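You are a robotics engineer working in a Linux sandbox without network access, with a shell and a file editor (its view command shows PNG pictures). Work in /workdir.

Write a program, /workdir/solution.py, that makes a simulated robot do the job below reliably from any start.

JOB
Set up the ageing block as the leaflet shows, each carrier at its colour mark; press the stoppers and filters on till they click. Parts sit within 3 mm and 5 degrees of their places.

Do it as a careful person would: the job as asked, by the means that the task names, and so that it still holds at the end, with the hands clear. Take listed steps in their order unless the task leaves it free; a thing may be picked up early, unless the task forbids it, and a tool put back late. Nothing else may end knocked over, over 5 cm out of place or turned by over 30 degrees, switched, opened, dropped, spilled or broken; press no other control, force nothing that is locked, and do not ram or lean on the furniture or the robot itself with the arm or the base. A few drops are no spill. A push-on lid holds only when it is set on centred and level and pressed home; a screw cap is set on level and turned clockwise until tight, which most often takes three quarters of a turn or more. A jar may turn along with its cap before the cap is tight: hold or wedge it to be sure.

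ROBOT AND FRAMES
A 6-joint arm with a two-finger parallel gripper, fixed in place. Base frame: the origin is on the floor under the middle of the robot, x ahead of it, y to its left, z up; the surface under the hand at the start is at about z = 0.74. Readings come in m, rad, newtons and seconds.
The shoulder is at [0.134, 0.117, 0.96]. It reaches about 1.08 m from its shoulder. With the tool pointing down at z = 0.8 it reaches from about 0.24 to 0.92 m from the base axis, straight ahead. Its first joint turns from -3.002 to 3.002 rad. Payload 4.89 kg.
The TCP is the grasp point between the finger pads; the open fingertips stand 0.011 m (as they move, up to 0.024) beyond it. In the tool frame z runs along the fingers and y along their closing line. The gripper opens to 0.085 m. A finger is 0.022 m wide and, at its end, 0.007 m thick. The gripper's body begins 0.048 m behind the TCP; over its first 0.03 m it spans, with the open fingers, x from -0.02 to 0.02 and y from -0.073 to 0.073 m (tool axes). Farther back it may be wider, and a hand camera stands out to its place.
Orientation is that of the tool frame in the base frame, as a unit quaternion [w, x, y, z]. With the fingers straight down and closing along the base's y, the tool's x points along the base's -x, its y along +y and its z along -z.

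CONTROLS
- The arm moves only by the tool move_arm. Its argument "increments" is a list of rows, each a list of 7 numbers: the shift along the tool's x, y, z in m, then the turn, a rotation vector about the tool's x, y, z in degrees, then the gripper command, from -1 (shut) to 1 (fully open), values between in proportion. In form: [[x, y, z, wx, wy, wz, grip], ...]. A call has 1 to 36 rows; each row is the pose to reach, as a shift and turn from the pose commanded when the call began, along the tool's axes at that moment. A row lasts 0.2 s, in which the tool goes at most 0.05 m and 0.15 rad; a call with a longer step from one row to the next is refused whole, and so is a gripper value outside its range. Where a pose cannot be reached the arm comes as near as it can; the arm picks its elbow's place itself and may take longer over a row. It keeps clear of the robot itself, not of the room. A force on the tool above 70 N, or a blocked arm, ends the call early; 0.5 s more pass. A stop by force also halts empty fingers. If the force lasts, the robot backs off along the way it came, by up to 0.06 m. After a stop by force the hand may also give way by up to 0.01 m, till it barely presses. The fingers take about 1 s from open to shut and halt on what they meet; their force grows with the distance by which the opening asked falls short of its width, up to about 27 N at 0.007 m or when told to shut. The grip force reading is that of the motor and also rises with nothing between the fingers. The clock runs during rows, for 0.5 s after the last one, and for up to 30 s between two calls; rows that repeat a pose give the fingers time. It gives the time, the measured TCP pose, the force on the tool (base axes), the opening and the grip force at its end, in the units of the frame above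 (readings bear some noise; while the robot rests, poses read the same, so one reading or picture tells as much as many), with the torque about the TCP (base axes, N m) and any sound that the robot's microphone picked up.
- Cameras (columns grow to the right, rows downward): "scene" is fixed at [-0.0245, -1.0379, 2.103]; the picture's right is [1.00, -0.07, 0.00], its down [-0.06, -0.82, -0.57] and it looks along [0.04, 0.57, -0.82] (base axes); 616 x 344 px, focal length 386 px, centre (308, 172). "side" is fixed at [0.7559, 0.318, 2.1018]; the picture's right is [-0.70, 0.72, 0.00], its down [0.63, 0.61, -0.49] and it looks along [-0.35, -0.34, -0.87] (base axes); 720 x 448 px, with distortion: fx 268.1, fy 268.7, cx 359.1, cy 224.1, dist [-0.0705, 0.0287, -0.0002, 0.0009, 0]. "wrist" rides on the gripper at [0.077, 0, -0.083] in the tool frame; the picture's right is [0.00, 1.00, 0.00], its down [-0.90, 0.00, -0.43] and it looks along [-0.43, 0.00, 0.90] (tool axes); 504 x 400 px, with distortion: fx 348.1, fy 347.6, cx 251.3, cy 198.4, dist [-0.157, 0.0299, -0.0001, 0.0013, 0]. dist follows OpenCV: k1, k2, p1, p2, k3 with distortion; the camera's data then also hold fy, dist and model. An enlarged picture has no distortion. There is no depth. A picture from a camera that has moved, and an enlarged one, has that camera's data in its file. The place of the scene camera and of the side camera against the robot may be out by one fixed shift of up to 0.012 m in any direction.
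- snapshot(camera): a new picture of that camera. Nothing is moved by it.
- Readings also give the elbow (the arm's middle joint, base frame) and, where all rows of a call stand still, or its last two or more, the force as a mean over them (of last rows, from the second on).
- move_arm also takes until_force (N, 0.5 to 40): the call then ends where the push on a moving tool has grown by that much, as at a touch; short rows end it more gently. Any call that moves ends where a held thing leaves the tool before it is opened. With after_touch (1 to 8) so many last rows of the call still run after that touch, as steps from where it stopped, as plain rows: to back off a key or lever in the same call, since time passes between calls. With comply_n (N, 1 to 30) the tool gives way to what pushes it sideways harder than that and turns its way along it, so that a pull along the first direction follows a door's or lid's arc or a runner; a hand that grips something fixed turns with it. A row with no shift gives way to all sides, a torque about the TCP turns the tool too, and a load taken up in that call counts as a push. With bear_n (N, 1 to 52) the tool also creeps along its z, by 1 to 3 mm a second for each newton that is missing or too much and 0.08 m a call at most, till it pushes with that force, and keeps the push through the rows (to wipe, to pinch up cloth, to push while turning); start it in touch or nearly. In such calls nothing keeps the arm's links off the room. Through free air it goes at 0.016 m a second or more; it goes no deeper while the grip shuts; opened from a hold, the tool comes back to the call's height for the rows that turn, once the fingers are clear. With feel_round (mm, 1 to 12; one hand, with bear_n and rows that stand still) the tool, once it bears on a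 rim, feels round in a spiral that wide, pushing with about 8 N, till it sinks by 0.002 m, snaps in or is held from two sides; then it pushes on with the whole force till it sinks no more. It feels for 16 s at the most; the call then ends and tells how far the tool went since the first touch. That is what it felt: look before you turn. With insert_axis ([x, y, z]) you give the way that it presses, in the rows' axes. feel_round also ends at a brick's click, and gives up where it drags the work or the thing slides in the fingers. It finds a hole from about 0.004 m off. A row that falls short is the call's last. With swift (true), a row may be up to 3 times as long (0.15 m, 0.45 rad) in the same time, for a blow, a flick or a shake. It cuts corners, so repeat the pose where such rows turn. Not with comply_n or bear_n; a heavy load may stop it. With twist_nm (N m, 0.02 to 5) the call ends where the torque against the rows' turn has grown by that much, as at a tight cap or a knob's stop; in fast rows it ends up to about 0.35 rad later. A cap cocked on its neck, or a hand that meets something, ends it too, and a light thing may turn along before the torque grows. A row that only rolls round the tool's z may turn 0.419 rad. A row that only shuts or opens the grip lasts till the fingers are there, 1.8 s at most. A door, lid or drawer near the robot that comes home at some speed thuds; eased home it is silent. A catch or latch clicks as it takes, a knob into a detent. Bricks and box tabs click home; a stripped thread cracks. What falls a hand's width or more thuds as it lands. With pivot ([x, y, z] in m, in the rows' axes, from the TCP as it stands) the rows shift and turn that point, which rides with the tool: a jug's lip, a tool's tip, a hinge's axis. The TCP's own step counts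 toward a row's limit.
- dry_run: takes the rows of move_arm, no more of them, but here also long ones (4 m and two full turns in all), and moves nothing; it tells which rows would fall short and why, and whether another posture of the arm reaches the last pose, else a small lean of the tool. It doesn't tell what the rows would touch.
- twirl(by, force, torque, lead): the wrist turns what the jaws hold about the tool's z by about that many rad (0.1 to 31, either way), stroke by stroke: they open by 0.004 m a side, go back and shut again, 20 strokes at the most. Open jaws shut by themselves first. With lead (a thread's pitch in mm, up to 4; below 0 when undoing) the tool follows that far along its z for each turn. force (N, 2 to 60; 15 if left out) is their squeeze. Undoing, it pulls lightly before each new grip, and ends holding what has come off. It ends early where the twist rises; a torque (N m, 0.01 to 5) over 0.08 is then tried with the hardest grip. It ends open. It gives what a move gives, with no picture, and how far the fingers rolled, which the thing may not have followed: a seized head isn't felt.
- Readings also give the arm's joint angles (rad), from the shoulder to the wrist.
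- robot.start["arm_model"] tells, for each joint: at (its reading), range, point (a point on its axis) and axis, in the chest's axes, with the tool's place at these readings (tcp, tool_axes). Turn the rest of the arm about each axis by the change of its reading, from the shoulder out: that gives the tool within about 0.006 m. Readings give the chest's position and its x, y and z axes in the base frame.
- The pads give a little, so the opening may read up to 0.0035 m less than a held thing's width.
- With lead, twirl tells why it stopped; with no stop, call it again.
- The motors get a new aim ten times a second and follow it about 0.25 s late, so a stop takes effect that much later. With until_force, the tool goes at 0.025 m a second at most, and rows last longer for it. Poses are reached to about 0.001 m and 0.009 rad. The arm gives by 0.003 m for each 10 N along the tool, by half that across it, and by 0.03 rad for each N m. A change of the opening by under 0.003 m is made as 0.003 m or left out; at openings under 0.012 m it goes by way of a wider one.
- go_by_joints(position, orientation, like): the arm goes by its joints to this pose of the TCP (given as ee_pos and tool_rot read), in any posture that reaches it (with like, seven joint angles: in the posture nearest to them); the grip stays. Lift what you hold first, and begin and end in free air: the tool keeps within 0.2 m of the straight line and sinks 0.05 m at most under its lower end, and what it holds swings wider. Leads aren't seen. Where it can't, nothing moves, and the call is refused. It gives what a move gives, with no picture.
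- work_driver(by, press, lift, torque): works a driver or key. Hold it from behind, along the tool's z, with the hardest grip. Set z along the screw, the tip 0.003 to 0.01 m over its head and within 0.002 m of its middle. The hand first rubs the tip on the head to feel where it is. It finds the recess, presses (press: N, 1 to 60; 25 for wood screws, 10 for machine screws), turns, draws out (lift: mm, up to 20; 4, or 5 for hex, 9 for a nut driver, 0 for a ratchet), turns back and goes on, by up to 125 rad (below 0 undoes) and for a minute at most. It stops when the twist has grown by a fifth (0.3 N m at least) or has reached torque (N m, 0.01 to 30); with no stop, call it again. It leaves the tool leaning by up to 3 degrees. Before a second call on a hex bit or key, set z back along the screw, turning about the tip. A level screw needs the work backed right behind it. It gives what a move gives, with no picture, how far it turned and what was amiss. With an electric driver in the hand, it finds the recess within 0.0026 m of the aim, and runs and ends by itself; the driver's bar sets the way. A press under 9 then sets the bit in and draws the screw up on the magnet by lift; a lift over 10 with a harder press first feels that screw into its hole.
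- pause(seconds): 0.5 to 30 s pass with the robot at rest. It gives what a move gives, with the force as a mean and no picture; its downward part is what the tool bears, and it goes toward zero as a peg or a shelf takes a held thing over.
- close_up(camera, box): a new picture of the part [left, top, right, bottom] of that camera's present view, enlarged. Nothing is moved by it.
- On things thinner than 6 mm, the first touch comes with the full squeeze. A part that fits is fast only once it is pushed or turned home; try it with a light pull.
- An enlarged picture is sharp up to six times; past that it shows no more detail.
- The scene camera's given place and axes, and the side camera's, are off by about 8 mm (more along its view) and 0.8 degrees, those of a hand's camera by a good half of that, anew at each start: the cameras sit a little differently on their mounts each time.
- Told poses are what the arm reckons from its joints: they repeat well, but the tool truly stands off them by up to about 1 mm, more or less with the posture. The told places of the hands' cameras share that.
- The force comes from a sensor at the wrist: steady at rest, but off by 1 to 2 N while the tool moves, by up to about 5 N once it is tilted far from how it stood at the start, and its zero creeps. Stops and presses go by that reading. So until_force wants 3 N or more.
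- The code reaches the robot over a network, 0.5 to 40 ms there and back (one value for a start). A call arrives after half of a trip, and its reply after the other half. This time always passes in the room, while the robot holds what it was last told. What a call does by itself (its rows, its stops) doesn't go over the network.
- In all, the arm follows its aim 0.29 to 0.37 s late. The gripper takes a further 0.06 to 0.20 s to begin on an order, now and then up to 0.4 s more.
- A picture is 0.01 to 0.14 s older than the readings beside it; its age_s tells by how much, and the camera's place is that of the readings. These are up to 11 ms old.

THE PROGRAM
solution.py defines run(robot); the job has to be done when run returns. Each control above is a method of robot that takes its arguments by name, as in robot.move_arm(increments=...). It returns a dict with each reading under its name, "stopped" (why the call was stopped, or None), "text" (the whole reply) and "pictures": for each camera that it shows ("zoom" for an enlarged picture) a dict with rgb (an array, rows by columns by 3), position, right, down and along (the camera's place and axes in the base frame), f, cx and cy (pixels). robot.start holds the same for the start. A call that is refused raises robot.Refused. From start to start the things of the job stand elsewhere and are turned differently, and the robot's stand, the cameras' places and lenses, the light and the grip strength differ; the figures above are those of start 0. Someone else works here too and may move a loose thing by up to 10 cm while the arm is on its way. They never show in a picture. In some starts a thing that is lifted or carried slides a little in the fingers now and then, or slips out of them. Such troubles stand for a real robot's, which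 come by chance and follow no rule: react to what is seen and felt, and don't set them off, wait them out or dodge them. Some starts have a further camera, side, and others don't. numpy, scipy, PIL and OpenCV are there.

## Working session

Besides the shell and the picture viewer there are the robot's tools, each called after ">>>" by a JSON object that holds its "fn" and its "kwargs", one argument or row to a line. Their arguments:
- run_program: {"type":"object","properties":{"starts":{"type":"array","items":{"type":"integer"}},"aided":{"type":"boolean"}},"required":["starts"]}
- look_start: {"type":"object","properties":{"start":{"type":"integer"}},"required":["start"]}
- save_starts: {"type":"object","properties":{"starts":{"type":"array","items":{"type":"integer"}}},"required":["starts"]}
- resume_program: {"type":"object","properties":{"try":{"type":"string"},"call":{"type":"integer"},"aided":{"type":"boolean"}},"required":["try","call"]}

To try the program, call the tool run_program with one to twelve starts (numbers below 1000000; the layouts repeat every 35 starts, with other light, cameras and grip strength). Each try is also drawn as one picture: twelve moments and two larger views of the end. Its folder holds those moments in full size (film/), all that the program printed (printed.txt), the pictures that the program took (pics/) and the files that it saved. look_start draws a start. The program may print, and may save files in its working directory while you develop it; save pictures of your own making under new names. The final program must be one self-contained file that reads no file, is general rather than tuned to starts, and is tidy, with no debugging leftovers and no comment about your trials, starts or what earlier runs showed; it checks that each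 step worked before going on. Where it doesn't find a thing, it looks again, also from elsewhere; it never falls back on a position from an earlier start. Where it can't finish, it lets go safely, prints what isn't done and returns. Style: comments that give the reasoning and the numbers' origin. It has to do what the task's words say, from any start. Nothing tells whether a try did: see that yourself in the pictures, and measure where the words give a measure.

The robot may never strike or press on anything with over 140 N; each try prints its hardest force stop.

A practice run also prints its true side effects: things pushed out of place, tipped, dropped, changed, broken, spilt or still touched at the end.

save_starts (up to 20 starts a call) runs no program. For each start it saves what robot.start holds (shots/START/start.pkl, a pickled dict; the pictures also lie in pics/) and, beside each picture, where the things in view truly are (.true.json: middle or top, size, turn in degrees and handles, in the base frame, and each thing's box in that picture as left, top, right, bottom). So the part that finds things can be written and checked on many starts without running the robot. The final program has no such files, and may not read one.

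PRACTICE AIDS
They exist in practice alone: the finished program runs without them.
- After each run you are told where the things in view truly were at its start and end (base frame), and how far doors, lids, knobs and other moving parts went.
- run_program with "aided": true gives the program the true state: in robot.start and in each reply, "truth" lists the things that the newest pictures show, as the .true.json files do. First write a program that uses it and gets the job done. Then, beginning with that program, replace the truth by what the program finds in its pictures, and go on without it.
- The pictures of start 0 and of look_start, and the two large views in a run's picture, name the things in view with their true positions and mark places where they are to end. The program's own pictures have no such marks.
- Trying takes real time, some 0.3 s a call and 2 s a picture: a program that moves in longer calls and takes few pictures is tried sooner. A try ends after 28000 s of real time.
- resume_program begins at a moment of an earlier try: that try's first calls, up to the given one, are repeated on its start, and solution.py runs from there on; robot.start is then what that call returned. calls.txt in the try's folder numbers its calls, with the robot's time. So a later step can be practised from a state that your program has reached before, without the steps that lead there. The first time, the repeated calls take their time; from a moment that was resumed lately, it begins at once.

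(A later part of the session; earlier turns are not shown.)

```bash
cd /workdir && cat src/a_head.py src/d_shapes.py src/e_world.py
```

```text
"""Sets up the air ageing block as its leaflet shows."""
import contextlib
import functools
import itertools

import cv2
import numpy as np
from scipy import fft, ndimage
from scipy.optimize import least_squares
from scipy.spatial import cKDTree
from scipy.spatial.transform import Rotation

UP = np.array([0.0, 0.0, 1.0])
BENCH = 0.74


# ---------------------------------------------------------------- geometry

def norm(v):
    return np.sqrt((v * v).sum(-1))


def unit(v):
    return v / np.maximum(norm(v), 1e-12)[..., None]


def turn(rotvec):
    return Rotation.from_rotvec(rotvec).as_matrix()


def rotvec(matrix):
    return Rotation.from_matrix(matrix).as_rotvec()


def level(yaw):
    """The level direction at this yaw."""
    return np.stack([np.cos(yaw), np.sin(yaw), np.zeros_like(yaw)], -1)


def frame(axis, side):
    """Axes with z along axis and y as near to side as can be."""
    y = unit(side - (side * axis).sum(-1, keepdims=True) * axis)
    axis = np.broadcast_to(axis, y.shape)
    return np.stack([np.cross(y, axis), y, axis], -1)


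def angle(a, b):
    return np.degrees(np.arccos(np.clip((a * b).sum(-1), -1, 1)))


def grid(*ranges):
    return np.stack(np.meshgrid(*ranges, indexing="ij"), -1).reshape(-1, len(ranges))


def span(low, high, step):
    return np.linspace(low, high, int(np.ceil((high - low) / step - 1e-9)) + 1)


def best_of(found):
    """Of (score, thing) pairs, the one with the highest score."""
    return max(found, key=lambda pair: pair[0])


class Pose:
    """A place and axes (columns)."""

    def __init__(self, at, axes):
        self.at, self.axes = np.asarray(at, float), np.asarray(axes, float)

    @property
    def axis(self):
        return self.axes[:, 2]

    def __call__(self, points):
        return np.asarray(points) @ self.axes.T + self.at

    def __mul__(self, other):
        return Pose(self(other.at), self.axes @ other.axes)

    def inverse(self):
        return Pose(-self.at @ self.axes, self.axes.T)

    def shifted(self, by):
        return Pose(self.at + by, self.axes)

    def nudged(self, step):
        """Shifted by step[:3] and turned by step[3:], both in the outer axes."""
        return Pose(self.at + step[:3], turn(step[3:6]) @ self.axes)


# ---------------------------------------------------------------- the things' shapes
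# All sizes were measured on enlarged pictures of the parts.

class Fixture:
    """The block or a board: boxes to keep clear of, and the outline of its level top."""

    def __init__(self, name, top, boxes, holes):
        self.name, self.top, self.holes = name, top, np.array(holes)
        self.boxes = [np.array(box) for box in boxes]
        (x0, y0, _), (x1, y1, _) = self.boxes[0]
        self.points, self.tangents = joined(
            [rectangle(x0, x1, y0, y1, 0, 0.005)]
            + [circle((x, 0, 0), radius, max(int(2200 * radius), 12)) for x, radius in holes])
        # Every edge that it has, as lines of points.
        self.lines = [circle((x, 0, 0), radius, 24)[0][np.arange(25) % 24] for x, radius in holes]
        for box in self.boxes:
            corners = grid(*box.T)
            self.lines += [corners[[a, b]] for a, b in itertools.combinations(range(8), 2) if a ^ b in (1, 2, 4)]

    def outline(self, pose):
        return pose(self.points), self.tangents @ pose.axes.T, np.ones(len(self.points), bool)


# A fixture's origin is the middle of its top, x along its holes, with the small hole at +x.
BLOCK = Fixture("ageing block", 0.797,
                [((-0.115, -0.03, -0.057), (0.115, 0.03, 0)), ((-0.13, -0.055, -0.057), (0.13, 0.055, -0.045))],
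                [(-0.082, 0.0168), (-0.022, 0.0168), (0.038, 0.0168), (0.090, 0.0031)])
TUBE_BOARD = Fixture("tube board", 0.778,
                     [((-0.1, -0.025, -0.03), (0.1, 0.025, 0)), ((-0.105, -0.13, -0.038), (0.105, 0.04, -0.03))],
                     [(-0.07, 0.017), (0.0, 0.017), (0.07, 0.017)])
CARRIER_BOARD = Fixture("carrier board", 0.778,
                        [((-0.125, -0.02, -0.03), (0.125, 0.02, 0)), ((-0.13, -0.13, -0.038), (0.13, 0.04, -0.03))],
                        [(-0.10, 0.0125), (-0.03, 0.0125), (0.04, 0.0125), (0.105, 0.0031)])
BOARD = 0.008


class Kind:
    """A part that is round about its z axis; z points up when it sits in the block.

    solids: stacked cylinders (from z, to z, radius). rims: circles that show (z, radius).
    rests: how it can rest on a level top (tilt in degrees, height of its middle).
    leans: the same where one end is on something else.
    handles: the heights on its axis at which the fingers may take it, the best first.
    seat: how high its middle sits over the block's top. sink: how far it slides in to get there.
    sure: the least score of match() in close views that shows it to be there.
    cone: the two circles of a pointed end. plates: flat pieces that it carries.
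    coloured: the stretches that have its colour (like solids), if not all of it has.
    soft: a hard grip would squash it. glass: it can be seen through. clicks: it snaps home."""

    def __init__(self, name, solids, rims, rests=(), handles=(), seat=0.0, sink=0.0, sure=0.0,
                 leans=(), cone=None, plates=None, coloured=None, soft=False, glass=False, clicks=False):
        self.name, self.solids, self.handles = name, np.array(solids), handles
        self.rests, self.leans = list(rests), list(leans)
        self.seat, self.sink, self.sure, self.soft, self.glass, self.clicks = seat, sink, sure, soft, glass, clicks
        self.half = self.solids[:, 1].max()
        self.radius = self.solids[:, 2].max()
        self.plates, self.circles = plates, rims
        self.rims = joined([circle(UP, 0, 0)] + [circle((0, 0, z), r, int(np.clip(2400 * r, 12, 36))) for z, r in rims])
        # The side lines, as height, radius and slope; where they lie depends on the line of sight.
        self.sides = np.array([(z, r, 0) for low, high, r in solids if high - low > 0.005
                               for z in span(low + 0.0015, high - 0.0015, max(0.002, (high - low) / 24))])
        if cone is not None:
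            (z, r), (dz, dr) = cone[0], np.subtract(cone[1], cone[0])
            self.sides = np.vstack([self.sides, [(z + k * dz, r + k * dr, dr / dz) for k in span(0.1, 0.9, 0.16)]])
        coloured = solids if coloured is None else coloured
        self.inner = np.vstack([circle((0, 0, z), 0.7 * r, 6)[0] for low, high, r in coloured
                                for z in span(low + 0.0015, high - 0.0015, 0.012)])
        beside = [circle((0, 0, z), r + 0.005, 12)[0] for low, high, r in coloured for z in span(low, high, 0.012)]
        beyond = [circle((0, 0, z), r, 6)[0] for low, high, r in coloured for z in (low - 0.005, high + 0.005)]
        self.outer = np.vstack(beside + beyond)

    def outline(self, pose, camera):
        """Points and tangents of the edges, and which of them the part leaves in sight."""
        eye = pose.inverse()(camera)
        toward, far = np.arctan2(eye[1], eye[0]), np.hypot(eye[0], eye[1])
        # The rims are turned toward the camera, so that the part's own spin doesn't count.
        spin = np.column_stack([level(toward), level(toward + np.pi / 2), UP])
        curves = [(self.rims[0] @ spin.T, self.rims[1] @ spin.T)]
        z, r, slope = self.sides.T
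        for sign in (-1, 1):
            out = level(toward + sign * np.arccos(np.clip((r + slope * (eye[2] - z)) / max(far, 1e-6), -1, 1)))
            curves.append((r[:, None] * out + z[:, None] * UP, unit(UP + slope[:, None] * out)))
        if self.plates is not None:
            curves.append(self.plates.edges(eye))
        points, tangents = joined(curves)
        seen = ~self.hides(points, eye)
        if self.plates is not None:
            seen &= ~self.plates.hides(points, eye)
        if self.glass:
            # A tube's two ends show through the glass; the far side of its band only from above.
            seen |= (np.abs(points[:, 2]) > self.half - 0.001) | (unit(eye - self.half * UP)[2] > 0.6)
        # An edge that runs along the line of sight shows no direction.
        seen &= np.abs((unit(eye - points) * tangents).sum(1)) < 0.985
        return pose(points), tangents @ pose.axes.T, seen

    def surround(self, pose, camera):
        """Points inside the part's coloured stretches, and points that show just beside them."""
        eye = pose.inverse()(camera)
        beside = ~self.hides(self.outer + 0.2 * unit(self.outer - eye), eye, -0.0025)
        return pose(self.inner), pose(self.outer[beside])

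    def hides(self, points, eye, inset=0.0003):
        """Whether the lines from points to eye (both in the part's frame) pass through the part."""
        way = eye - points
        rise = np.where(np.abs(way[:, 2]) < 1e-9, 1e-9, way[:, 2])
        closest = -(points[:, :2] * way[:, :2]).sum(1) / np.maximum((way[:, :2] ** 2).sum(1), 1e-12)
        hidden = np.zeros(len(points), bool)
        for low, high, radius in self.solids:
            a, b = (low + inset - points[:, 2]) / rise, (high - inset - points[:, 2]) / rise
            first, last = np.maximum(np.minimum(a, b), 0), np.minimum(np.maximum(a, b), 1)
            at = np.clip(closest, first, last)
            hidden |= (first < last) & (norm(points[:, :2] + at[:, None] * way[:, :2]) < radius - inset)
        return hidden

    def spheres(self):
        """Centres and radii of spheres that about fill the part."""
        return np.array([(0, 0, z, r) for low, high, r in self.solids
                         for z in span(min(low + r, (low + high) / 2), max(high - r, (low + high) / 2), 0.012)])


class Specimens:
    """The two dumb-bell strips on a carrier, down to their necks; they are 0.002 m thick."""

    SIDE, HEIGHTS, HALF_WIDTHS = 0.007, (-0.039, -0.0205, -0.0105, 0.0035), (0.003, 0.003, 0.007, 0.007)

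    def __init__(self, step):
        half = list(zip(self.HALF_WIDTHS, self.HEIGHTS))
        line = [(-x, z) for x, z in half] + half[::-1]
        self.points, self.tangents = joined([polyline([(x, y, z) for x, z in line], step)
                                             for y in (-self.SIDE, self.SIDE)])

    def edges(self, eye):
        """Points and tangents of their outlines: where a narrow face shows, that is its far edge."""
        way, across = eye - self.points, np.array([0, 1.0, 0])
        shows = np.sign((np.cross(self.tangents, across) * way).sum(1))
        return self.points - 0.001 * np.outer(np.sign(way[:, 1]) * shows, across), self.tangents

    def hides(self, points, eye):
        way, hidden = eye - points, np.zeros(len(points), bool)
        for y in (-self.SIDE, self.SIDE):
            share = (y - points[:, 1]) / np.where(np.abs(way[:, 1]) < 1e-9, 1e-9, way[:, 1])
            x, _, z = (points + share[:, None] * way).T
            hidden |= ((share > 0) & (np.abs(y - points[:, 1]) > 0.002)
                       & (np.abs(x) < np.interp(z, self.HEIGHTS, self.HALF_WIDTHS, right=0)))
        return hidden


THERMOMETER = Kind("thermometer",
                   solids=[(-0.0435, -0.0405, 0.001), (-0.0405, 0.0315, 0.0023), (0.0315, 0.0435, 0.0145)],
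                   rims=[(-0.0435, 0.0007), (0.0315, 0.0143), (0.0433, 0.0143)],
                   cone=[(-0.0435, 0.0007), (-0.0405, 0.0023)],
                   rests=[(81, 0.009)], leans=[(75, 0.005), (87, 0.0125)], handles=[0.0375],
                   seat=-0.001, sink=0.045, sure=0.39)
TUBE = Kind("tube", solids=[(-0.055, 0.055, 0.016)],
            rims=[(-0.0545, 0.0156), (0.046, 0.0161), (0.051, 0.0161), (0.0552, 0.016)],
            rests=[(0, 0.055), (90, 0.016)], leans=[(40, 0.052), (52, 0.046), (64, 0.038), (77, 0.028)],
            handles=[0.040, 0.022, 0.0, -0.022, -0.040], seat=0.010, sink=0.045, sure=0.68, glass=True)
CARRIER = Kind("carrier", solids=[(-0.075, -0.072, 0.012), (-0.072, 0.075, 0.004)],
               rims=[(-0.072, 0.012), (0.047, 0.004), (0.061, 0.004), (0.0753, 0.003)],
               rests=[(0, 0.075), (93, 0.009)], handles=[0.060, 0.045], seat=0.034, sink=0.107, sure=0.62,
               plates=Specimens(0.0025), coloured=[(-0.035, 0.003, 0.009), (0.047, 0.061, 0.004)])
# The stretches of a carrier that show above its stopper, and through the tube below it.
WAIST = Kind("specimens", solids=[(-0.030, 0.014, 0.004)], rims=[], plates=Specimens(0.0012))
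STEM = Kind("stem", solids=[(0.046, 0.075, 0.004)], rims=CARRIER.circles[1:])
STOPPER = Kind("stopper", solids=[(-0.014, 0.0, 0.0128), (0.0, 0.014, 0.018)],
               rims=[(-0.014, 0.0046), (-0.0118, 0.0126), (0.0, 0.018), (0.014, 0.018), (0.014, 0.0046)],
               rests=[(0, 0.014), (70, 0.016), (90, 0.018), (180, 0.014)], handles=[0.007],
               seat=0.066, sink=0.057, sure=0.72, soft=True, clicks=True)
FILTER = Kind("filter", solids=[(-0.012, 0.002, 0.008), (0.002, 0.012, 0.012)],
              rims=[(-0.012, 0.0045), (-0.012, 0.0079), (0.0022, 0.0119), (0.0118, 0.0118), (0.0126, 0.0096)],
              rests=[(0, 0.012), (74, 0.011), (90, 0.012), (180, 0.012)], handles=[0.007],
              seat=0.109, sink=0.013, sure=0.9, clicks=True)


def tilted(tilt, yaw):
    """Axes whose z leans by tilt (degrees) toward yaw (rad)."""
    return turn(yaw * UP) @ turn([0, np.radians(tilt), 0])


class Part:
    """A loose part; its pose is None while it is held or lost."""

    def __init__(self, kind, pose=None):
        self.kind, self.pose = kind, pose
        self.hue, self.score, self.placed = None, 0.0, False

    def __str__(self):
        return self.kind.name

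    @property
    def certainty(self):
        """Its match at the last close look, as a share of the least that shows it to be there."""
        return 0.0 if self.pose is None else self.score / self.kind.sure

    def gaps(self, points):
        """About how far the points are from the part."""
        spheres = self.kind.spheres()
        return (norm(points[:, None] - self.pose(spheres[:, :3])) - spheres[:, 3]).min(1)


class Socket:
    """A hole in the block, the hue of its mark and the parts that sit there, by kind."""

    def __init__(self, name, x):
        self.name, self.x = name, x
        self.hue, self.parts = None, {}

    def seat(self, block, kind):
        return Pose(block([self.x, 0, kind.seat]), block.axes)

# ---------------------------------------------------------------- room to move

@functools.lru_cache(64)
def hand_spheres(opening):
    """Spheres (centre in the tool frame, radius) that cover the hand; the fingers come first."""
    half, tip = opening / 2, tip_depth(opening)
    finger = [(x, half + y, tip, 0.0) for x in (-0.0105, 0.0105) for y in (0.0, 0.007)]
    finger += [(x, half + r, tip - back, r) for x in (-0.007, 0.0, 0.007)
               for back, r in ((0.004, 0.004), (0.011, 0.004), (0.019, 0.005), (0.029, 0.006))]
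    finger += [(x, half + 0.014, tip - 0.049, 0.014) for x in (-0.005, 0.005)]
    finger += [(0.0, y, z, 0.021) for y in (0.022, 0.043 + 0.11 * opening) for z in (-0.067, -0.087)]
    body = [(0.0, 0.0, -0.068, 0.021)] + [(0.0, 0.0, z, 0.043) for z in span(-0.27, -0.105, 0.03)]
    body += [(0.083, 0.0, -0.095, 0.023), (0.055, 0.0, -0.11, 0.012)]
    body += [(-0.043, y, z, 0.017) for y in (-0.009, 0.009) for z in (-0.09, -0.11)]
    return np.array(finger + [(x, -y, z, r) for x, y, z, r in finger] + body)


# Of those spheres each finger has 22.
FINGER_SPHERES = 44
# How far each finger stands off a part before it shuts and after it opens, where there is room for that.
GAPE = 0.007


def fingertips(opening):
    """The middles of the fingers' ends in the tool frame."""
    return np.array([(0, side * (opening / 2 + 0.0035), tip_depth(opening)) for side in (-1, 1)])


def arm_spheres(q):
    """Centres and radii of spheres over the wrist and the forearm."""
    elbow, first, second, third = forward(q)[2]
    links = [(second, third, (-0.2, 0.2, 0.6), 0.045), (first, second, (-0.1, 0.3, 0.65), 0.048),
             (first, elbow, (0.12, 0.25, 0.4, 0.6), 0.045)]
    return (np.stack([a + (b - a) * share for a, b, shares, _ in links for share in shares], -2),
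            np.array([radius for _, _, shares, radius in links for _ in shares]))


class World:
    """What is known to stand on the bench."""

    CELL = 0.008

    def __init__(self):
        self.fixtures, self.parts = {}, []
        self.cloud, self.clutter, self.bench_colour = None, None, None
        self.corner = np.array([-0.4, -1.4, BENCH])
        # How far the hand may be planned into the clutter's outline, and how wide it is planned to open.
        self.brush, self.gape = 0.0, GAPE
        # Where the fingertips were at grips that failed: something too low to be mapped may lie there.
        self.snags = np.empty((0, 3))

    def move_block(self, pose):
        """What sits in the block goes along with it."""
        step = pose * self.fixtures.get(BLOCK, pose).inverse()
        self.fixtures[BLOCK] = pose
        for part in self.parts:
            if part.placed:
                part.pose = step * part.pose

    def solids(self, skip=(), boards=True):
        """Each solid's pose and half sizes: three for a box, radius and half height if round."""
        for fixture, pose in self.fixtures.items():
            for low, high in fixture.boxes[:2 if boards or fixture is BLOCK else 1]:
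                yield Pose(pose((low + high) / 2), pose.axes), (high - low) / 2
        for part in self.parts:
            if part not in skip and part.pose is not None:
                for low, high, radius in part.kind.solids:
                    yield (Pose(part.pose((low + high) / 2 * UP), part.pose.axes),
                           np.array([radius, (high - low) / 2]))
                if part.kind.plates is not None:
                    yield Pose(part.pose(-0.035 * UP), part.pose.axes), np.array([0.011, 0.035])

    def gaps(self, points, skip=(), within=0.09, boards=True):
        """Distances from points to the nearest known thing, the bench top aside."""
        flat = points.reshape(-1, 3)
        gap = np.full(len(flat), within)
        low, high = flat.min(0, initial=9) - within, flat.max(0, initial=-9) + within
        for pose, half in self.solids(skip, boards):
            if (pose.at + norm(half) < low).any() or (pose.at - norm(half) > high).any():
                continue
            near = np.flatnonzero((np.abs(flat - pose.at) < norm(half) + within).all(1))
            local = np.abs((flat[near] - pose.at) @ pose.axes)
            if len(half) == 2:
                local = np.stack([np.hypot(local[:, 0], local[:, 1]), local[:, 2]], 1)
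            over = local - half
            gap[near] = np.minimum(gap[near], norm(np.maximum(over, 0)) + np.minimum(over.max(1), 0))
        return gap.reshape(points.shape[:-1])

    def clutter_gaps(self, points):
        """Distances from points to whatever else the stereo pictures showed."""
        if self.clutter is None:
            return np.ones(points.shape[:-1])
        cells = (points.reshape(-1, 3) - self.corner) / self.CELL - 0.5
        return ndimage.map_coordinates(self.clutter, cells.T, order=1, mode="nearest").reshape(points.shape[:-1])

    def set_clutter(self, points):
        """Takes all beneath these points as solid."""
        shape = (225, 350, 70)
        cells = np.floor((points - self.corner) / self.CELL).astype(int)
        cells = cells[((cells >= 0) & (cells < shape)).all(1)]
        top = np.full(shape[:2], -1)
        np.maximum.at(top, (cells[:, 0], cells[:, 1]), cells[:, 2])
        # Plain faces give no points, and the fingers hide the tops of tall things: gaps of
        # 0.04 m are closed, and of 0.13 m between what stands over 0.16 m high.
        top = np.maximum(ndimage.grey_closing(top, size=5), ndimage.grey_closing(np.where(top > 20, top, -1), size=17))
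        # Squared distances within each level, then across to the levels below; 0.1 m is far enough.
        far = 13
        levels = np.dstack([cv2.distanceTransform(np.uint8(top < k), cv2.DIST_L2, cv2.DIST_MASK_PRECISE)
                            for k in range(shape[2])]).clip(0, far) ** 2
        for k in reversed(range(shape[2])):
            steps = np.arange(min(k, far) + 1)
            levels[..., k] = (np.sqrt((levels[..., k - steps] + steps ** 2).min(-1)) - 0.5) * self.CELL
        self.clutter = levels

    def room(self, q, opening, skip=(), load=None):
        """The least clearance of the fingers and of the rest of the robot at joint angles q (n, 6).

        load: spheres of a held part, in the tool frame; they count with the rest."""
        at, axes, _ = forward(q)
        spheres = hand_spheres(opening) if load is None else np.vstack([hand_spheres(opening), load])
        links, link_radii = arm_spheres(q)
        centres = np.concatenate([at[:, None] + spheres[:, :3] @ axes.transpose(0, 2, 1), links], 1)
        radii = np.concatenate([spheres[:, 3], link_radii])
        gap = np.minimum(self.gaps(centres, skip, within=0.08), centres[..., 2] - BENCH) - radii
        other = self.clutter_gaps(centres) - radii + self.brush
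        # The stereo points are only good to some 8 mm, so fingers may come that much nearer.
        return (np.minimum(gap, other + 0.008)[:, :FINGER_SPHERES].min(1),
                np.minimum(gap, other)[:, FINGER_SPHERES:].min(1))

    def in_sight(self, points, camera, skip=(), clutter=True):
        """Whether no known thing stands between each point and the camera (glass doesn't count)."""
        skip = list(skip) + [part for part in self.parts if part.kind.glass]
        steps = np.concatenate([span(0.004, 0.06, 0.004), span(0.066, 0.2, 0.007)])
        line = points[..., None, :] + steps[:, None] * unit(camera - points)[..., None, :]
        clear = self.gaps(line, skip, within=0.002).min(-1) > 0
        # Clutter is mapped coarsely, so only what lies well inside it counts as hidden.
        return clear & (self.clutter_gaps(line[..., 6::2, :]).min(-1) > -0.003) if clutter else clear

    def loose(self):
        """The parts whose places are known and that don't sit in the block yet."""
        return [part for part in self.parts if part.pose is not None and not part.placed]

    def strike_out(self, picture):
        """Takes the fixtures' edges out of a picture, so that no part is fitted to them."""
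        picture.strike_out([pose(line) for fixture, pose in self.fixtures.items() for line in fixture.lines])
        return picture

    def taken(self, part, pose):
        """Whether the part at this pose would run through a loose one or one of its own kind."""
        others = World()
        others.parts = [other for other in self.parts
                        if other is not part and (other.kind is part.kind or not other.placed)]
        return others.gaps(pose(part.kind.spheres()[:, :3])).min() < 0.001

    def floors(self, place):
        """The heights on which something at this place may rest."""
        low = float(self.floor(place))
        return sorted({low, max(low, float(self.floor(place, 0)))})

    def floor(self, points, box=1):
        """The height under each point of the bench or a fixture's base (box 1) or top (box 0)."""
        height = np.full(np.shape(points)[:-1], BENCH)
        for fixture, pose in self.fixtures.items():
            low, high = fixture.boxes[box]
            local = pose.inverse()(points)[..., :2]
            height = np.where(((local > low[:2]) & (local < high[:2])).all(-1), fixture.top + high[2], height)
        return height
```

```bash
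cd /workdir && cat src/k_hands.py
```

```text
# ---------------------------------------------------------------- taking and setting down

# A push (N) that tells a touch from the 1 to 2 N by which the reading is off in motion.
TOUCH = 4.0
# Rows this long (m) take the tool along at 7.5 mm/s; a stop takes 0.35 s, and so comes some 9 N late.
CREEP = 0.0015
# A stopper is gripped only this much (m) under its width, with some 10 N: a hard grip would squash
# its bore, which is just 1.2 mm wider than the stem.
GENTLE = 0.0057
# How far a held part may be off its expected pose: shifts across, along the closing line and upward
# (m), roll, pitch and spin (rad), then its apparent size and its squash (shares; blur changes them by
# 1 or 2 %). On its rest it keeps its height and slant; aloft it may sink between the pads and swing.
RESTING = (0.0015, 0.002, 0.0002, 0.02, 0.003, 0.3, 0.02, 0.03)
ALOFT = (0.001, 0.001, 0.003, 0.01, 0.05, 0.1, 0.02, 0.0)
# Against the size that it showed on its rest, a thick part's size tells a slide along the line of sight.
SLID = (0.004, 0.001, 0.004, 0.01, 0.05, 0.1, 0.004, 0.01)


def holding(arm):
    """Whether the fingers still press on something as wide as the part; the pads give by up to 0.0035 m."""
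    return (arm.held is not None and arm.reading["grasp_force"] > 0.6 and arm.opening > 0.0003
            and -0.005 - 0.005 * arm.held.kind.soft < arm.opening - arm.grip.width < 0.003)


def fit_held(arm, picture, leeway, start=(0.0,) * 6):
    """Fits the held part to the picture, beginning this far (shifts and turns) off its expected pose.

    Returns the share of edges found, its pose in the tool frame, and its apparent size and squash."""
    kind, tool, hold = arm.held.kind, arm.pose, arm.hold
    closing, start = np.array([0, 1.0, 0]), np.array([*start, *arm.looks])
    shifts = frame(UP @ tool.axes, closing)
    turns = np.column_stack([np.cross(closing, hold.axis), closing, hold.axis])
    handle = hold.inverse()((tip_depth(arm.opening) - 0.008) * UP)[2] * UP
    squash = min(arm.opening / arm.grip.width, 1) if kind.soft else 1

    def moved(x):
        pivot = Pose(hold(handle), hold.axes).nudged(np.concatenate([shifts @ x[:3], turns @ x[3:6]]))
        return Pose(pivot(-handle), pivot.axes)

    def outline(x, _):
        x = start + x
        pose = moved(x)
        points, tangents, seen = kind.outline(pose, tool.inverse()(picture.camera.at))
        # It is scaled about its lower end, which has to be right for the end to find its hole.
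        end = pose(-kind.half * UP)
        points = end + (points - end) * (1 + x[6]) * (1, squash + x[7], 1)
        return tool(points), tangents @ tool.axes.T, seen

    x, _, shares = fit_outline(outline, (*leeway[:7], leeway[7] * kind.soft), [picture],
                               (0.0025, 0.0015, 0.001, 0.0005, 0.0005))
    return shares[0], moved(start + x), (start + x)[6:]


def held_picture(arm):
    return arm.world.strike_out(arm.close_up(extent(arm.held.kind, arm.pose * arm.hold), 0.01))


def grasp(arm, part, grip, tool):
    """Takes the open hand down to this pose and shuts it on the part."""
    world, kind = arm.world, part.kind
    arm.set_fingers(grip.opened)
    above = tool.shifted(0.05 * UP)
    arm.travel(above)
    # It may have been moved while the arm was on its way.
    picture = arm.close_up(extent(kind, part.pose), 0.008)
    in_view = picture.shows(extent(kind, part.pose)).mean() > 0.3
    pose, shares = fit_part(world, part, part.pose, [world.strike_out(picture)], (0.002, 0.001),
                            (0.001, 0.001, 0.0003, 0, 0, 0.01))
    note("hover", part, shares, apart(kind, pose, part.pose), in_view, picture=picture)
    if in_view and not part.placed and (shares[0] < 0.3 or apart(kind, pose, part.pose) > 0.004):
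        raise Trouble(f"the {part} is no longer where it was")
    arm.line(tool, until_force=TOUCH)
    if 0.002 < norm(arm.pose.at - tool.at) < 0.008:
        # So far down there are only leads and plugs, off which a fingertip slides.
        note("nudge", arm.pose.at - tool.at)
        arm.line(tool.shifted(-0.001 * UP), step=CREEP / 3, until_force=2 * TOUCH)
    snags = np.vstack([world.snags, arm.pose(fingertips(arm.asked))])
    if norm(arm.pose.at - tool.at) > 0.0025:
        note("blocked", arm.pose.at - tool.at, arm.reading["stopped"])
        world.snags = snags
        arm.line(above)
        raise Trouble(f"the fingers met something on the way to the {part}")
    arm.set_fingers(grip.width - GENTLE if kind.soft else 0)
    arm.held, arm.grip, arm.hold, arm.looks = part, grip, arm.pose.inverse() * part.pose, (0.0, 0.0)
    note("grip", part, arm.opening, grip.width, grip.seating_cost, arm.reading["grasp_force"], arm.force)
    if not holding(arm):
        world.snags = snags
        release(arm)
        raise Trouble(f"the fingers didn't get hold of the {part}")


def take(arm, part, plan, rise):
    """Grips a part as planned and lifts it by rise."""
    grasp(arm, part, plan.grip, plan.pick)
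    # The pads have centred it, and may have rolled it.
    picture = held_picture(arm)
    share, hold, looks = fit_held(arm, picture, RESTING)
    note("taken", part, share, (hold.at - arm.hold.at) * 1000, np.degrees(rotvec(hold.axes @ arm.hold.axes.T)), looks, picture=picture, curves=[part.kind.outline(arm.pose * hold, picture.camera.at)], keep=arm)
    if share > 0.35 and apart(part.kind, hold, arm.hold) < 0.005:
        arm.hold, arm.looks = hold, looks
    part.pose = None
    if arm.line(arm.pose.shifted(rise * UP), until_force=15) or not holding(arm):
        raise Trouble(f"the {part} didn't come up ({arm.reading['stopped']})")


def release(arm):
    """Opens the fingers a little and draws them up and off the part."""
    arm.held.pose = arm.pose * arm.hold
    arm.held = None
    arm.set_fingers(max(arm.grip.width, arm.opening) + 2 * arm.grip.gape)
    arm.line(arm.pose.shifted(0.05 * UP), step=0.01)


def sight_held(arm):
    """Measures how the part sits between the pads; it may have slid or swung. Returns by how much."""
    kind, picture, before = arm.held.kind, held_picture(arm), arm.hold
    thick, thin = kind.radius > 0.015, kind in (THERMOMETER, CARRIER)

    def best_fit(leeway, across, closing, up, pitch):
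        fits = [fit_held(arm, picture, leeway, start)[:2] for start in grid(across, closing, up, [0], pitch, [0])]
        return max(fits, key=lambda fit: fit[0] - 5 * apart(kind, before, fit[1]))

    # Both fingers together shift by up to 0.002 m along their closing line as the part comes free.
    share, hold = best_fit(ALOFT, [0], [-0.0015, 0, 0.0015], span(-0.009, 0.003, 0.003) if thin else [0], [0])
    other_share, other = best_fit(SLID if thick else ALOFT, [-0.003, 0, 0.003], [hold.at[1] - before.at[1]],
                                  span(-0.009, 0.003, 0.003), span(-0.45, 0.45, 0.15))
    first = share  # dbg
    # One rim is easily taken for the next, so a fit far off has to be clearly better.
    if other_share > share + 0.12 or (thick and other_share > share and apart(kind, hold, other) > 0.002):
        share, hold = other_share, other
    note("held", arm.held, share, (hold.at - arm.hold.at) * 1000, np.degrees(rotvec(hold.axes @ arm.hold.axes.T)), "first", first, "other", other_share, picture=picture, curves=[arm.held.kind.outline(arm.pose * hold, picture.camera.at)], keep=arm)
    if share < 0.35:
        raise Trouble(f"the {arm.held} can't be made out in the fingers")
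    arm.hold = hold
    return apart(kind, before, hold)


def placing(arm, goal, rise, keyed=False):
    """The best pose of the tool that brings the held part to goal: (cost, pose)."""
    options = Options(arm.world, arm.held, goal, rise, only=Grip(arm.hold, arm.grip.width, arm.grip.gape))
    options.weigh(0)
    costs = options.cost[0] + 0.5 * np.abs(options.q[0] - arm.joints) @ EFFORT
    costs[keyed & (np.abs(np.sin(SPINS)) > 0.01)] = np.inf
    return costs.min(), options.tool(0, costs.argmin())


def lower(arm, goal, beyond, force=TOUCH):
    """Goes down to goal and up to beyond past it, creeping near it, till the part is borne."""
    above = goal.shifted(0.005 * UP)
    if arm.pose.at[2] > above.at[2] and arm.line(above, step=0.004, until_force=force):
        return
    arm.line(goal.shifted(-beyond * UP), step=CREEP, until_force=force)


def set_down(arm, tool):
    """Sets the held part down, the tool being at this pose when it rests."""
    arm.travel(tool.shifted(0.05 * UP))
    lower(arm, tool, 0.012)
    note("set down", arm.held, (arm.pose.at - tool.at) * 1000, arm.reading["stopped"])
    release(arm)


def put_aside(arm):
    """Gets rid of the held part at a free place, in any way that it can rest there."""
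    world, part = arm.world, arm.held
    cost, tool = min([placing(arm, halt, 0.05) for halt in halts(world, part, 180)] + [(np.inf, None)],
                     key=lambda pair: pair[0])
    if not np.isfinite(cost):
        # No pose suits, so it is lowered as it hangs, till it touches.
        spot = free_spots(world, part)[0]
        spheres = arm.load()
        low = (arm.pose(spheres[:, :3])[:, 2] - spheres[:, 3]).min()
        middle = (arm.pose * arm.hold).at
        tool = arm.pose.shifted(spot - (middle[0], middle[1], min(low, arm.lowest(arm.joints[None])[0])))
    set_down(arm, tool)


# ---------------------------------------------------------------- seating

def sight_target(arm, socket):
    """Where the held part's middle is as it enters, and at the end; None if the place isn't seen.

    Part and place are seen in one view, so the arm's and the camera's errors drop out."""
    kind, block = arm.held.kind, arm.world.fixtures[BLOCK]
    seat, carrier = socket.seat(block, kind), socket.parts.get(CARRIER)
    if carrier:
        picture = arm.close_up(extent(STEM, carrier.pose)[:-1], 0.02)
    else:
        stretch = np.clip([socket.x - 0.06, socket.x + 0.06], -0.115, 0.115)
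        picture = arm.close_up(block(grid(stretch, (-0.03, 0.03), (0,))), 0.008)
    for low, high, radius in () if kind.glass else kind.solids:
        rims = np.vstack([circle((0, 0, z), radius + 0.0005, 16)[0] for z in (low, high)])
        picture.cover((arm.pose * arm.hold)(rims))

    def fit_stem(start):
        x, _, shares = fit_outline(lambda x, _: STEM.outline(carrier.pose.shifted(start + x), picture.camera.at),
                                   (0.002, 0.002, 0), [picture], (0.002, 0.001, 0.0005))
        return shares[0] - 20 * norm(start + x), start + x

    if carrier:
        # The stem has some play in the tube and in the stopper.
        share, shift = best_of([fit_stem(start) for start in grid((-0.003, 0, 0.003), (-0.003, 0, 0.003), (0,))])
        mouth = carrier.pose(CARRIER.half * UP) + shift
        curves = [STEM.outline(carrier.pose.shifted(shift), picture.camera.at)]  # dbg
    else:
        pose, (share,) = fit_fixture(BLOCK, block, [picture], (0.002, 0.001, 0.0005), height=0.0003)
        shift = socket.seat(pose, kind).at - seat.at
        # A tube may lean a little in its bore.
        lean = socket.parts[TUBE].pose.axis * (TUBE.seat + TUBE.half) if TUBE in socket.parts else 0
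        mouth = seat.at + shift + lean
        curves = [BLOCK.outline(pose)]  # dbg
    note("target", share, shift * 1000, (mouth - seat.at)[:2] * 1000, picture=picture, curves=curves)
    if share < 0.35 or norm(shift) > 0.005:
        return None
    return np.array([*mouth[:2], seat.at[2] + kind.sink]), seat.at + shift * (1, 1, 0)


def enter(arm, axes, mouth, feel):
    """Brings the held part's middle to mouth and on into the opening; tells whether it went in."""
    kind = arm.held.kind
    over = Pose(mouth + 0.005 * UP - axes @ arm.hold.at, axes)
    inside = over.shifted(-(0.005 + min(0.01, kind.sink / 2)) * UP)
    if not arm.line(over, step=0.005, until_force=TOUCH):
        arm.settle(over)
    # After a stop the hand may have backed off, so a slower touch follows.
    if not (arm.line(inside, step=CREEP, until_force=TOUCH + 2)
            and arm.line(inside, step=CREEP / 3, until_force=TOUCH)):
        # In a gentle grip a part that has missed tips or slides unfelt.
        return not kind.soft or sight_held(arm) < 0.0045
    note("rim", ((arm.pose * arm.hold).at - mouth) * 1000, arm.force)
    if feel:
        arm.rows([arm.pose], rest=3, bear_n=8, feel_round=4, insert_axis=[float(v) for v in -UP @ arm.pose.axes])
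        note("felt", ((arm.pose * arm.hold).at - mouth) * 1000, arm.reading["text"][-200:])
    else:
        # A picture leaves open how far along the line of sight the part's end is; the touch tells.
        sight_held(arm)
        part = arm.pose * arm.hold
        sight = part(-kind.half * UP) - arm.pose(LENS)
        depth = np.clip(mouth[2] - part.at[2], -0.008, 0.008)
        arm.hold = arm.pose.inverse() * part.shifted(sight * depth / sight[2])
    return arm.clicked or (arm.pose * arm.hold).at[2] < mouth[2] - 0.004


def push_home(arm, end):
    """Slides the held part down till its middle is at end; tells whether it is home."""
    kind = arm.held.kind
    home = Pose(end - arm.pose.axes @ arm.hold.at, arm.pose.axes)
    if kind.soft:
        # Only a hard grip can press it, which is safe once its plug (0.014 m long) is at the tube.
        for force in (TOUCH, 2 * TOUCH):
            lower(arm, home.shifted(0.003 * UP), 0, force)
            if arm.pose.at[2] < home.at[2] + 0.016:
                break
        else:
            return False
        arm.set_fingers(0)
    for force in (15, 22, 30, 38) if kind.clicks else (TOUCH + 2, 10, 15):
        if not arm.clicked:
            # The arm gives by 0.3 mm a newton.
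            lower(arm, home, 0.008 + 0.0003 * force, force)
        left = arm.pose.at[2] - home.at[2]
        note("push", force, left * 1000, arm.force, arm.opening, arm.clicked)
        if arm.clicked if kind.clicks else left < 0.003:
            return True
    # It may have slid down between the pads unseen. So deep in, it can be let go and looked at.
    return not kind.clicks and left < 0.02


def seat_held(arm, socket):
    """Brings the held part into its socket and lets go of it there."""
    world, part, kind = arm.world, arm.held, arm.held.kind
    misses, searched = 0, False
    for _ in range(8):
        seat = socket.seat(world.fixtures[BLOCK], kind)
        cost, tool = placing(arm, seat, kind.sink + HOVER, kind is CARRIER)
        if not np.isfinite(cost):
            raise Trouble(f"the {part} can't be seated as it is held")
        arm.travel(tool.shifted((kind.sink + HOVER) * UP))
        if sight_held(arm) > 0.006:
            continue
        target = sight_target(arm, socket)
        if target is None and searched:
            raise Trouble(f"the place for the {part} can't be made out")
        if target is None:
            searched = True
            refit_block(arm, find_block(arm))
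            continue
        cost, tool = placing(arm, seat, kind.sink + HOVER, kind is CARRIER)
        if not np.isfinite(cost) or angle(tool.axes[:, 1], arm.pose.axes[:, 1]) > 25:
            continue
        mouth, end = target
        arm.clicked = False
        entered = enter(arm, tool.axes, mouth, feel=misses > 0 and not kind.soft)
        # Where it was felt in, the touch knows the place better than the camera.
        if entered and push_home(arm, end + ((arm.pose * arm.hold).at - mouth) * (1, 1, 0)):
            return release(arm)
        if not holding(arm):
            raise Trouble(f"the {part} slipped out of the fingers")
        if entered and kind.clicks and not arm.asked:
            # Squeezed onto the stem, it would pull the carrier out with it.
            release(arm)
            break
        misses += 1
        rise = seat.at[2] + kind.sink + HOVER - (arm.pose * arm.hold).at[2]
        if arm.line(arm.pose.shifted(rise * UP), until_force=15) or misses > 2:
            break
    raise Trouble(f"the {part} doesn't go home")


def refit_block(arm, block):
    """Measures the block anew from above, near this pose."""
    pictures = []
    for side in (-1, 1):
        overlook(arm, bearing(block.at) + side * 0.15, min(norm(block.at[:2] - SHOULDER[:2]) - 0.15, 0.66), 1.22, 7)
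        pictures.append(arm.close_up(block(BLOCK.points), 0.02))
    block, shares = fit_fixture(BLOCK, block, pictures)
    note("block", block.at, shares)
    if shares.max() > 0.5:
        arm.world.move_block(block)


def sits(arm, part, socket):
    """Checks from close by that a part sits at its place, within the job's 3 mm and 5 degrees."""
    world, kind = arm.world, part.kind
    tried = []
    for attempt in range(3):
        if attempt == 2:
            # The block is not fixed, and may have been pushed along.
            refit_block(arm, world.fixtures[BLOCK])
        seat = socket.seat(world.fixtures[BLOCK], kind)
        pictures, sights = close_views(arm, part, seat, tried)
        tried += sights
        pose, shares = fit_part(world, part, Pose(seat.at, frame(UP, part.pose.axes[:, 1])), pictures)
        note("sits", part, shares, (pose.at - seat.at) * 1000, angle(pose.axis, UP), picture=pictures[0], curves=[kind.outline(pose, pictures[0].camera.at)])
        off = pose.at - seat.at
        # Sideways the hole leaves it 2 mm of play at most, so there the camera's own 1.5 mm are allowed for.
        if shares.mean() > 0.45 and abs(off[2]) < 0.003 and norm(off[:2]) < 0.0045 and angle(pose.axis, UP) < 4.5:
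            part.pose = pose
            if CARRIER in socket.parts:
                # What sits on the stem has centred it.
                carrier = socket.parts[CARRIER]
                carrier.pose = Pose((*pose.at[:2], carrier.pose.at[2]), frame(UP, carrier.pose.axes[:, 1]))
            return True
    return False


def twist(arm, socket):
    """By how much (rad) a carrier is turned from its place, by an enlarged view of its specimens."""
    world, carrier = arm.world, socket.parts[CARRIER]
    seat = socket.seat(world.fixtures[BLOCK], CARRIER)
    # Seen from low down and up to 50 degrees from face on, one strip shifts against the other by
    # some 0.2 mm a degree; at 25 degrees their edges stand apart best.
    views = [(tool, sight, abs(90 - angle(unit(sight * (1, 1, 0)), seat.axes[:, 0])))
             for tool, sight in arm.viewpoints(seat(-0.01 * UP), (0.2, 0.24, 0.28, 0.33), (48, 55, 62))]
    tried = []
    for _ in range(3 if views else 0):
        tool, sight, _ = min(views, key=lambda view: 0.3 * arm.effort(view[0]) + 4 * norm(view[0](LENS) - seat.at)
                             + 3 * view[1][2] ** 2 + ((view[2] - 25) / 30) ** 2 + 5 * (view[2] > 50)
                             + sum(max(2 - angle(view[1], other) / 15, 0) for other in tried))
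        tried.append(sight)
        arm.travel(tool)
        picture = arm.close_up(seat(np.outer((-0.03, 0.008), UP)), 0.012)

        def fit(across, spin):
            start = np.concatenate([across * unit(np.cross(sight, UP)), spin * UP])
            x, _, shares = fit_outline(lambda x, _: WAIST.outline(seat.nudged(start + x), picture.camera.at),
                                       (0.0015, 0.0015, 0.001, 0, 0, 0.2), [picture],
                                       (0.002, 0.001, 0.0005, 0.0003), noise=0.0001)
            return shares[0], start + x

        share, x = best_of([fit(*start) for start in grid((-0.0015, 0, 0.0015), np.radians(np.arange(-90, 90, 6)))])
        note("twist", np.degrees(x[5]), share, x[:3] * 1000, angle(sight, -UP), abs(90 - angle(unit(sight * (1, 1, 0)), seat.axes[:, 0])), picture=picture, curves=[WAIST.outline(seat.nudged(x), picture.camera.at)], truth=seat)
        if share > 0.55:
            carrier.pose = Pose(carrier.pose.at, seat.nudged(x).axes)
            return (x[5] + np.pi / 2) % np.pi - np.pi / 2
    raise Trouble("the carrier's specimens can't be made out")


def true_up(arm, socket):
    """Turns a carrier where it stands, by its stem or its filter, till it is well within the job's 5 degrees."""
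    for _ in range(4):
        off = twist(arm, socket)
        if abs(off) < np.radians(3.5 if FILTER in socket.parts else 2.5):
            return True
        carrier = socket.parts[CARRIER]
        part = socket.parts.get(FILTER, carrier)
        options = Options(arm.world, part, part.pose, 0.05, (carrier,))
        plan = plan_move(options, options, True)
        if not plan.grip:
            break
        grasp(arm, part, plan.grip, plan.pick)
        back = Pose(part.pose.at, turn(-off * UP)) * Pose(-part.pose.at, np.eye(3))
        arm.line(back * arm.pose)
        carrier.pose = back * carrier.pose
        release(arm)
    return False
```

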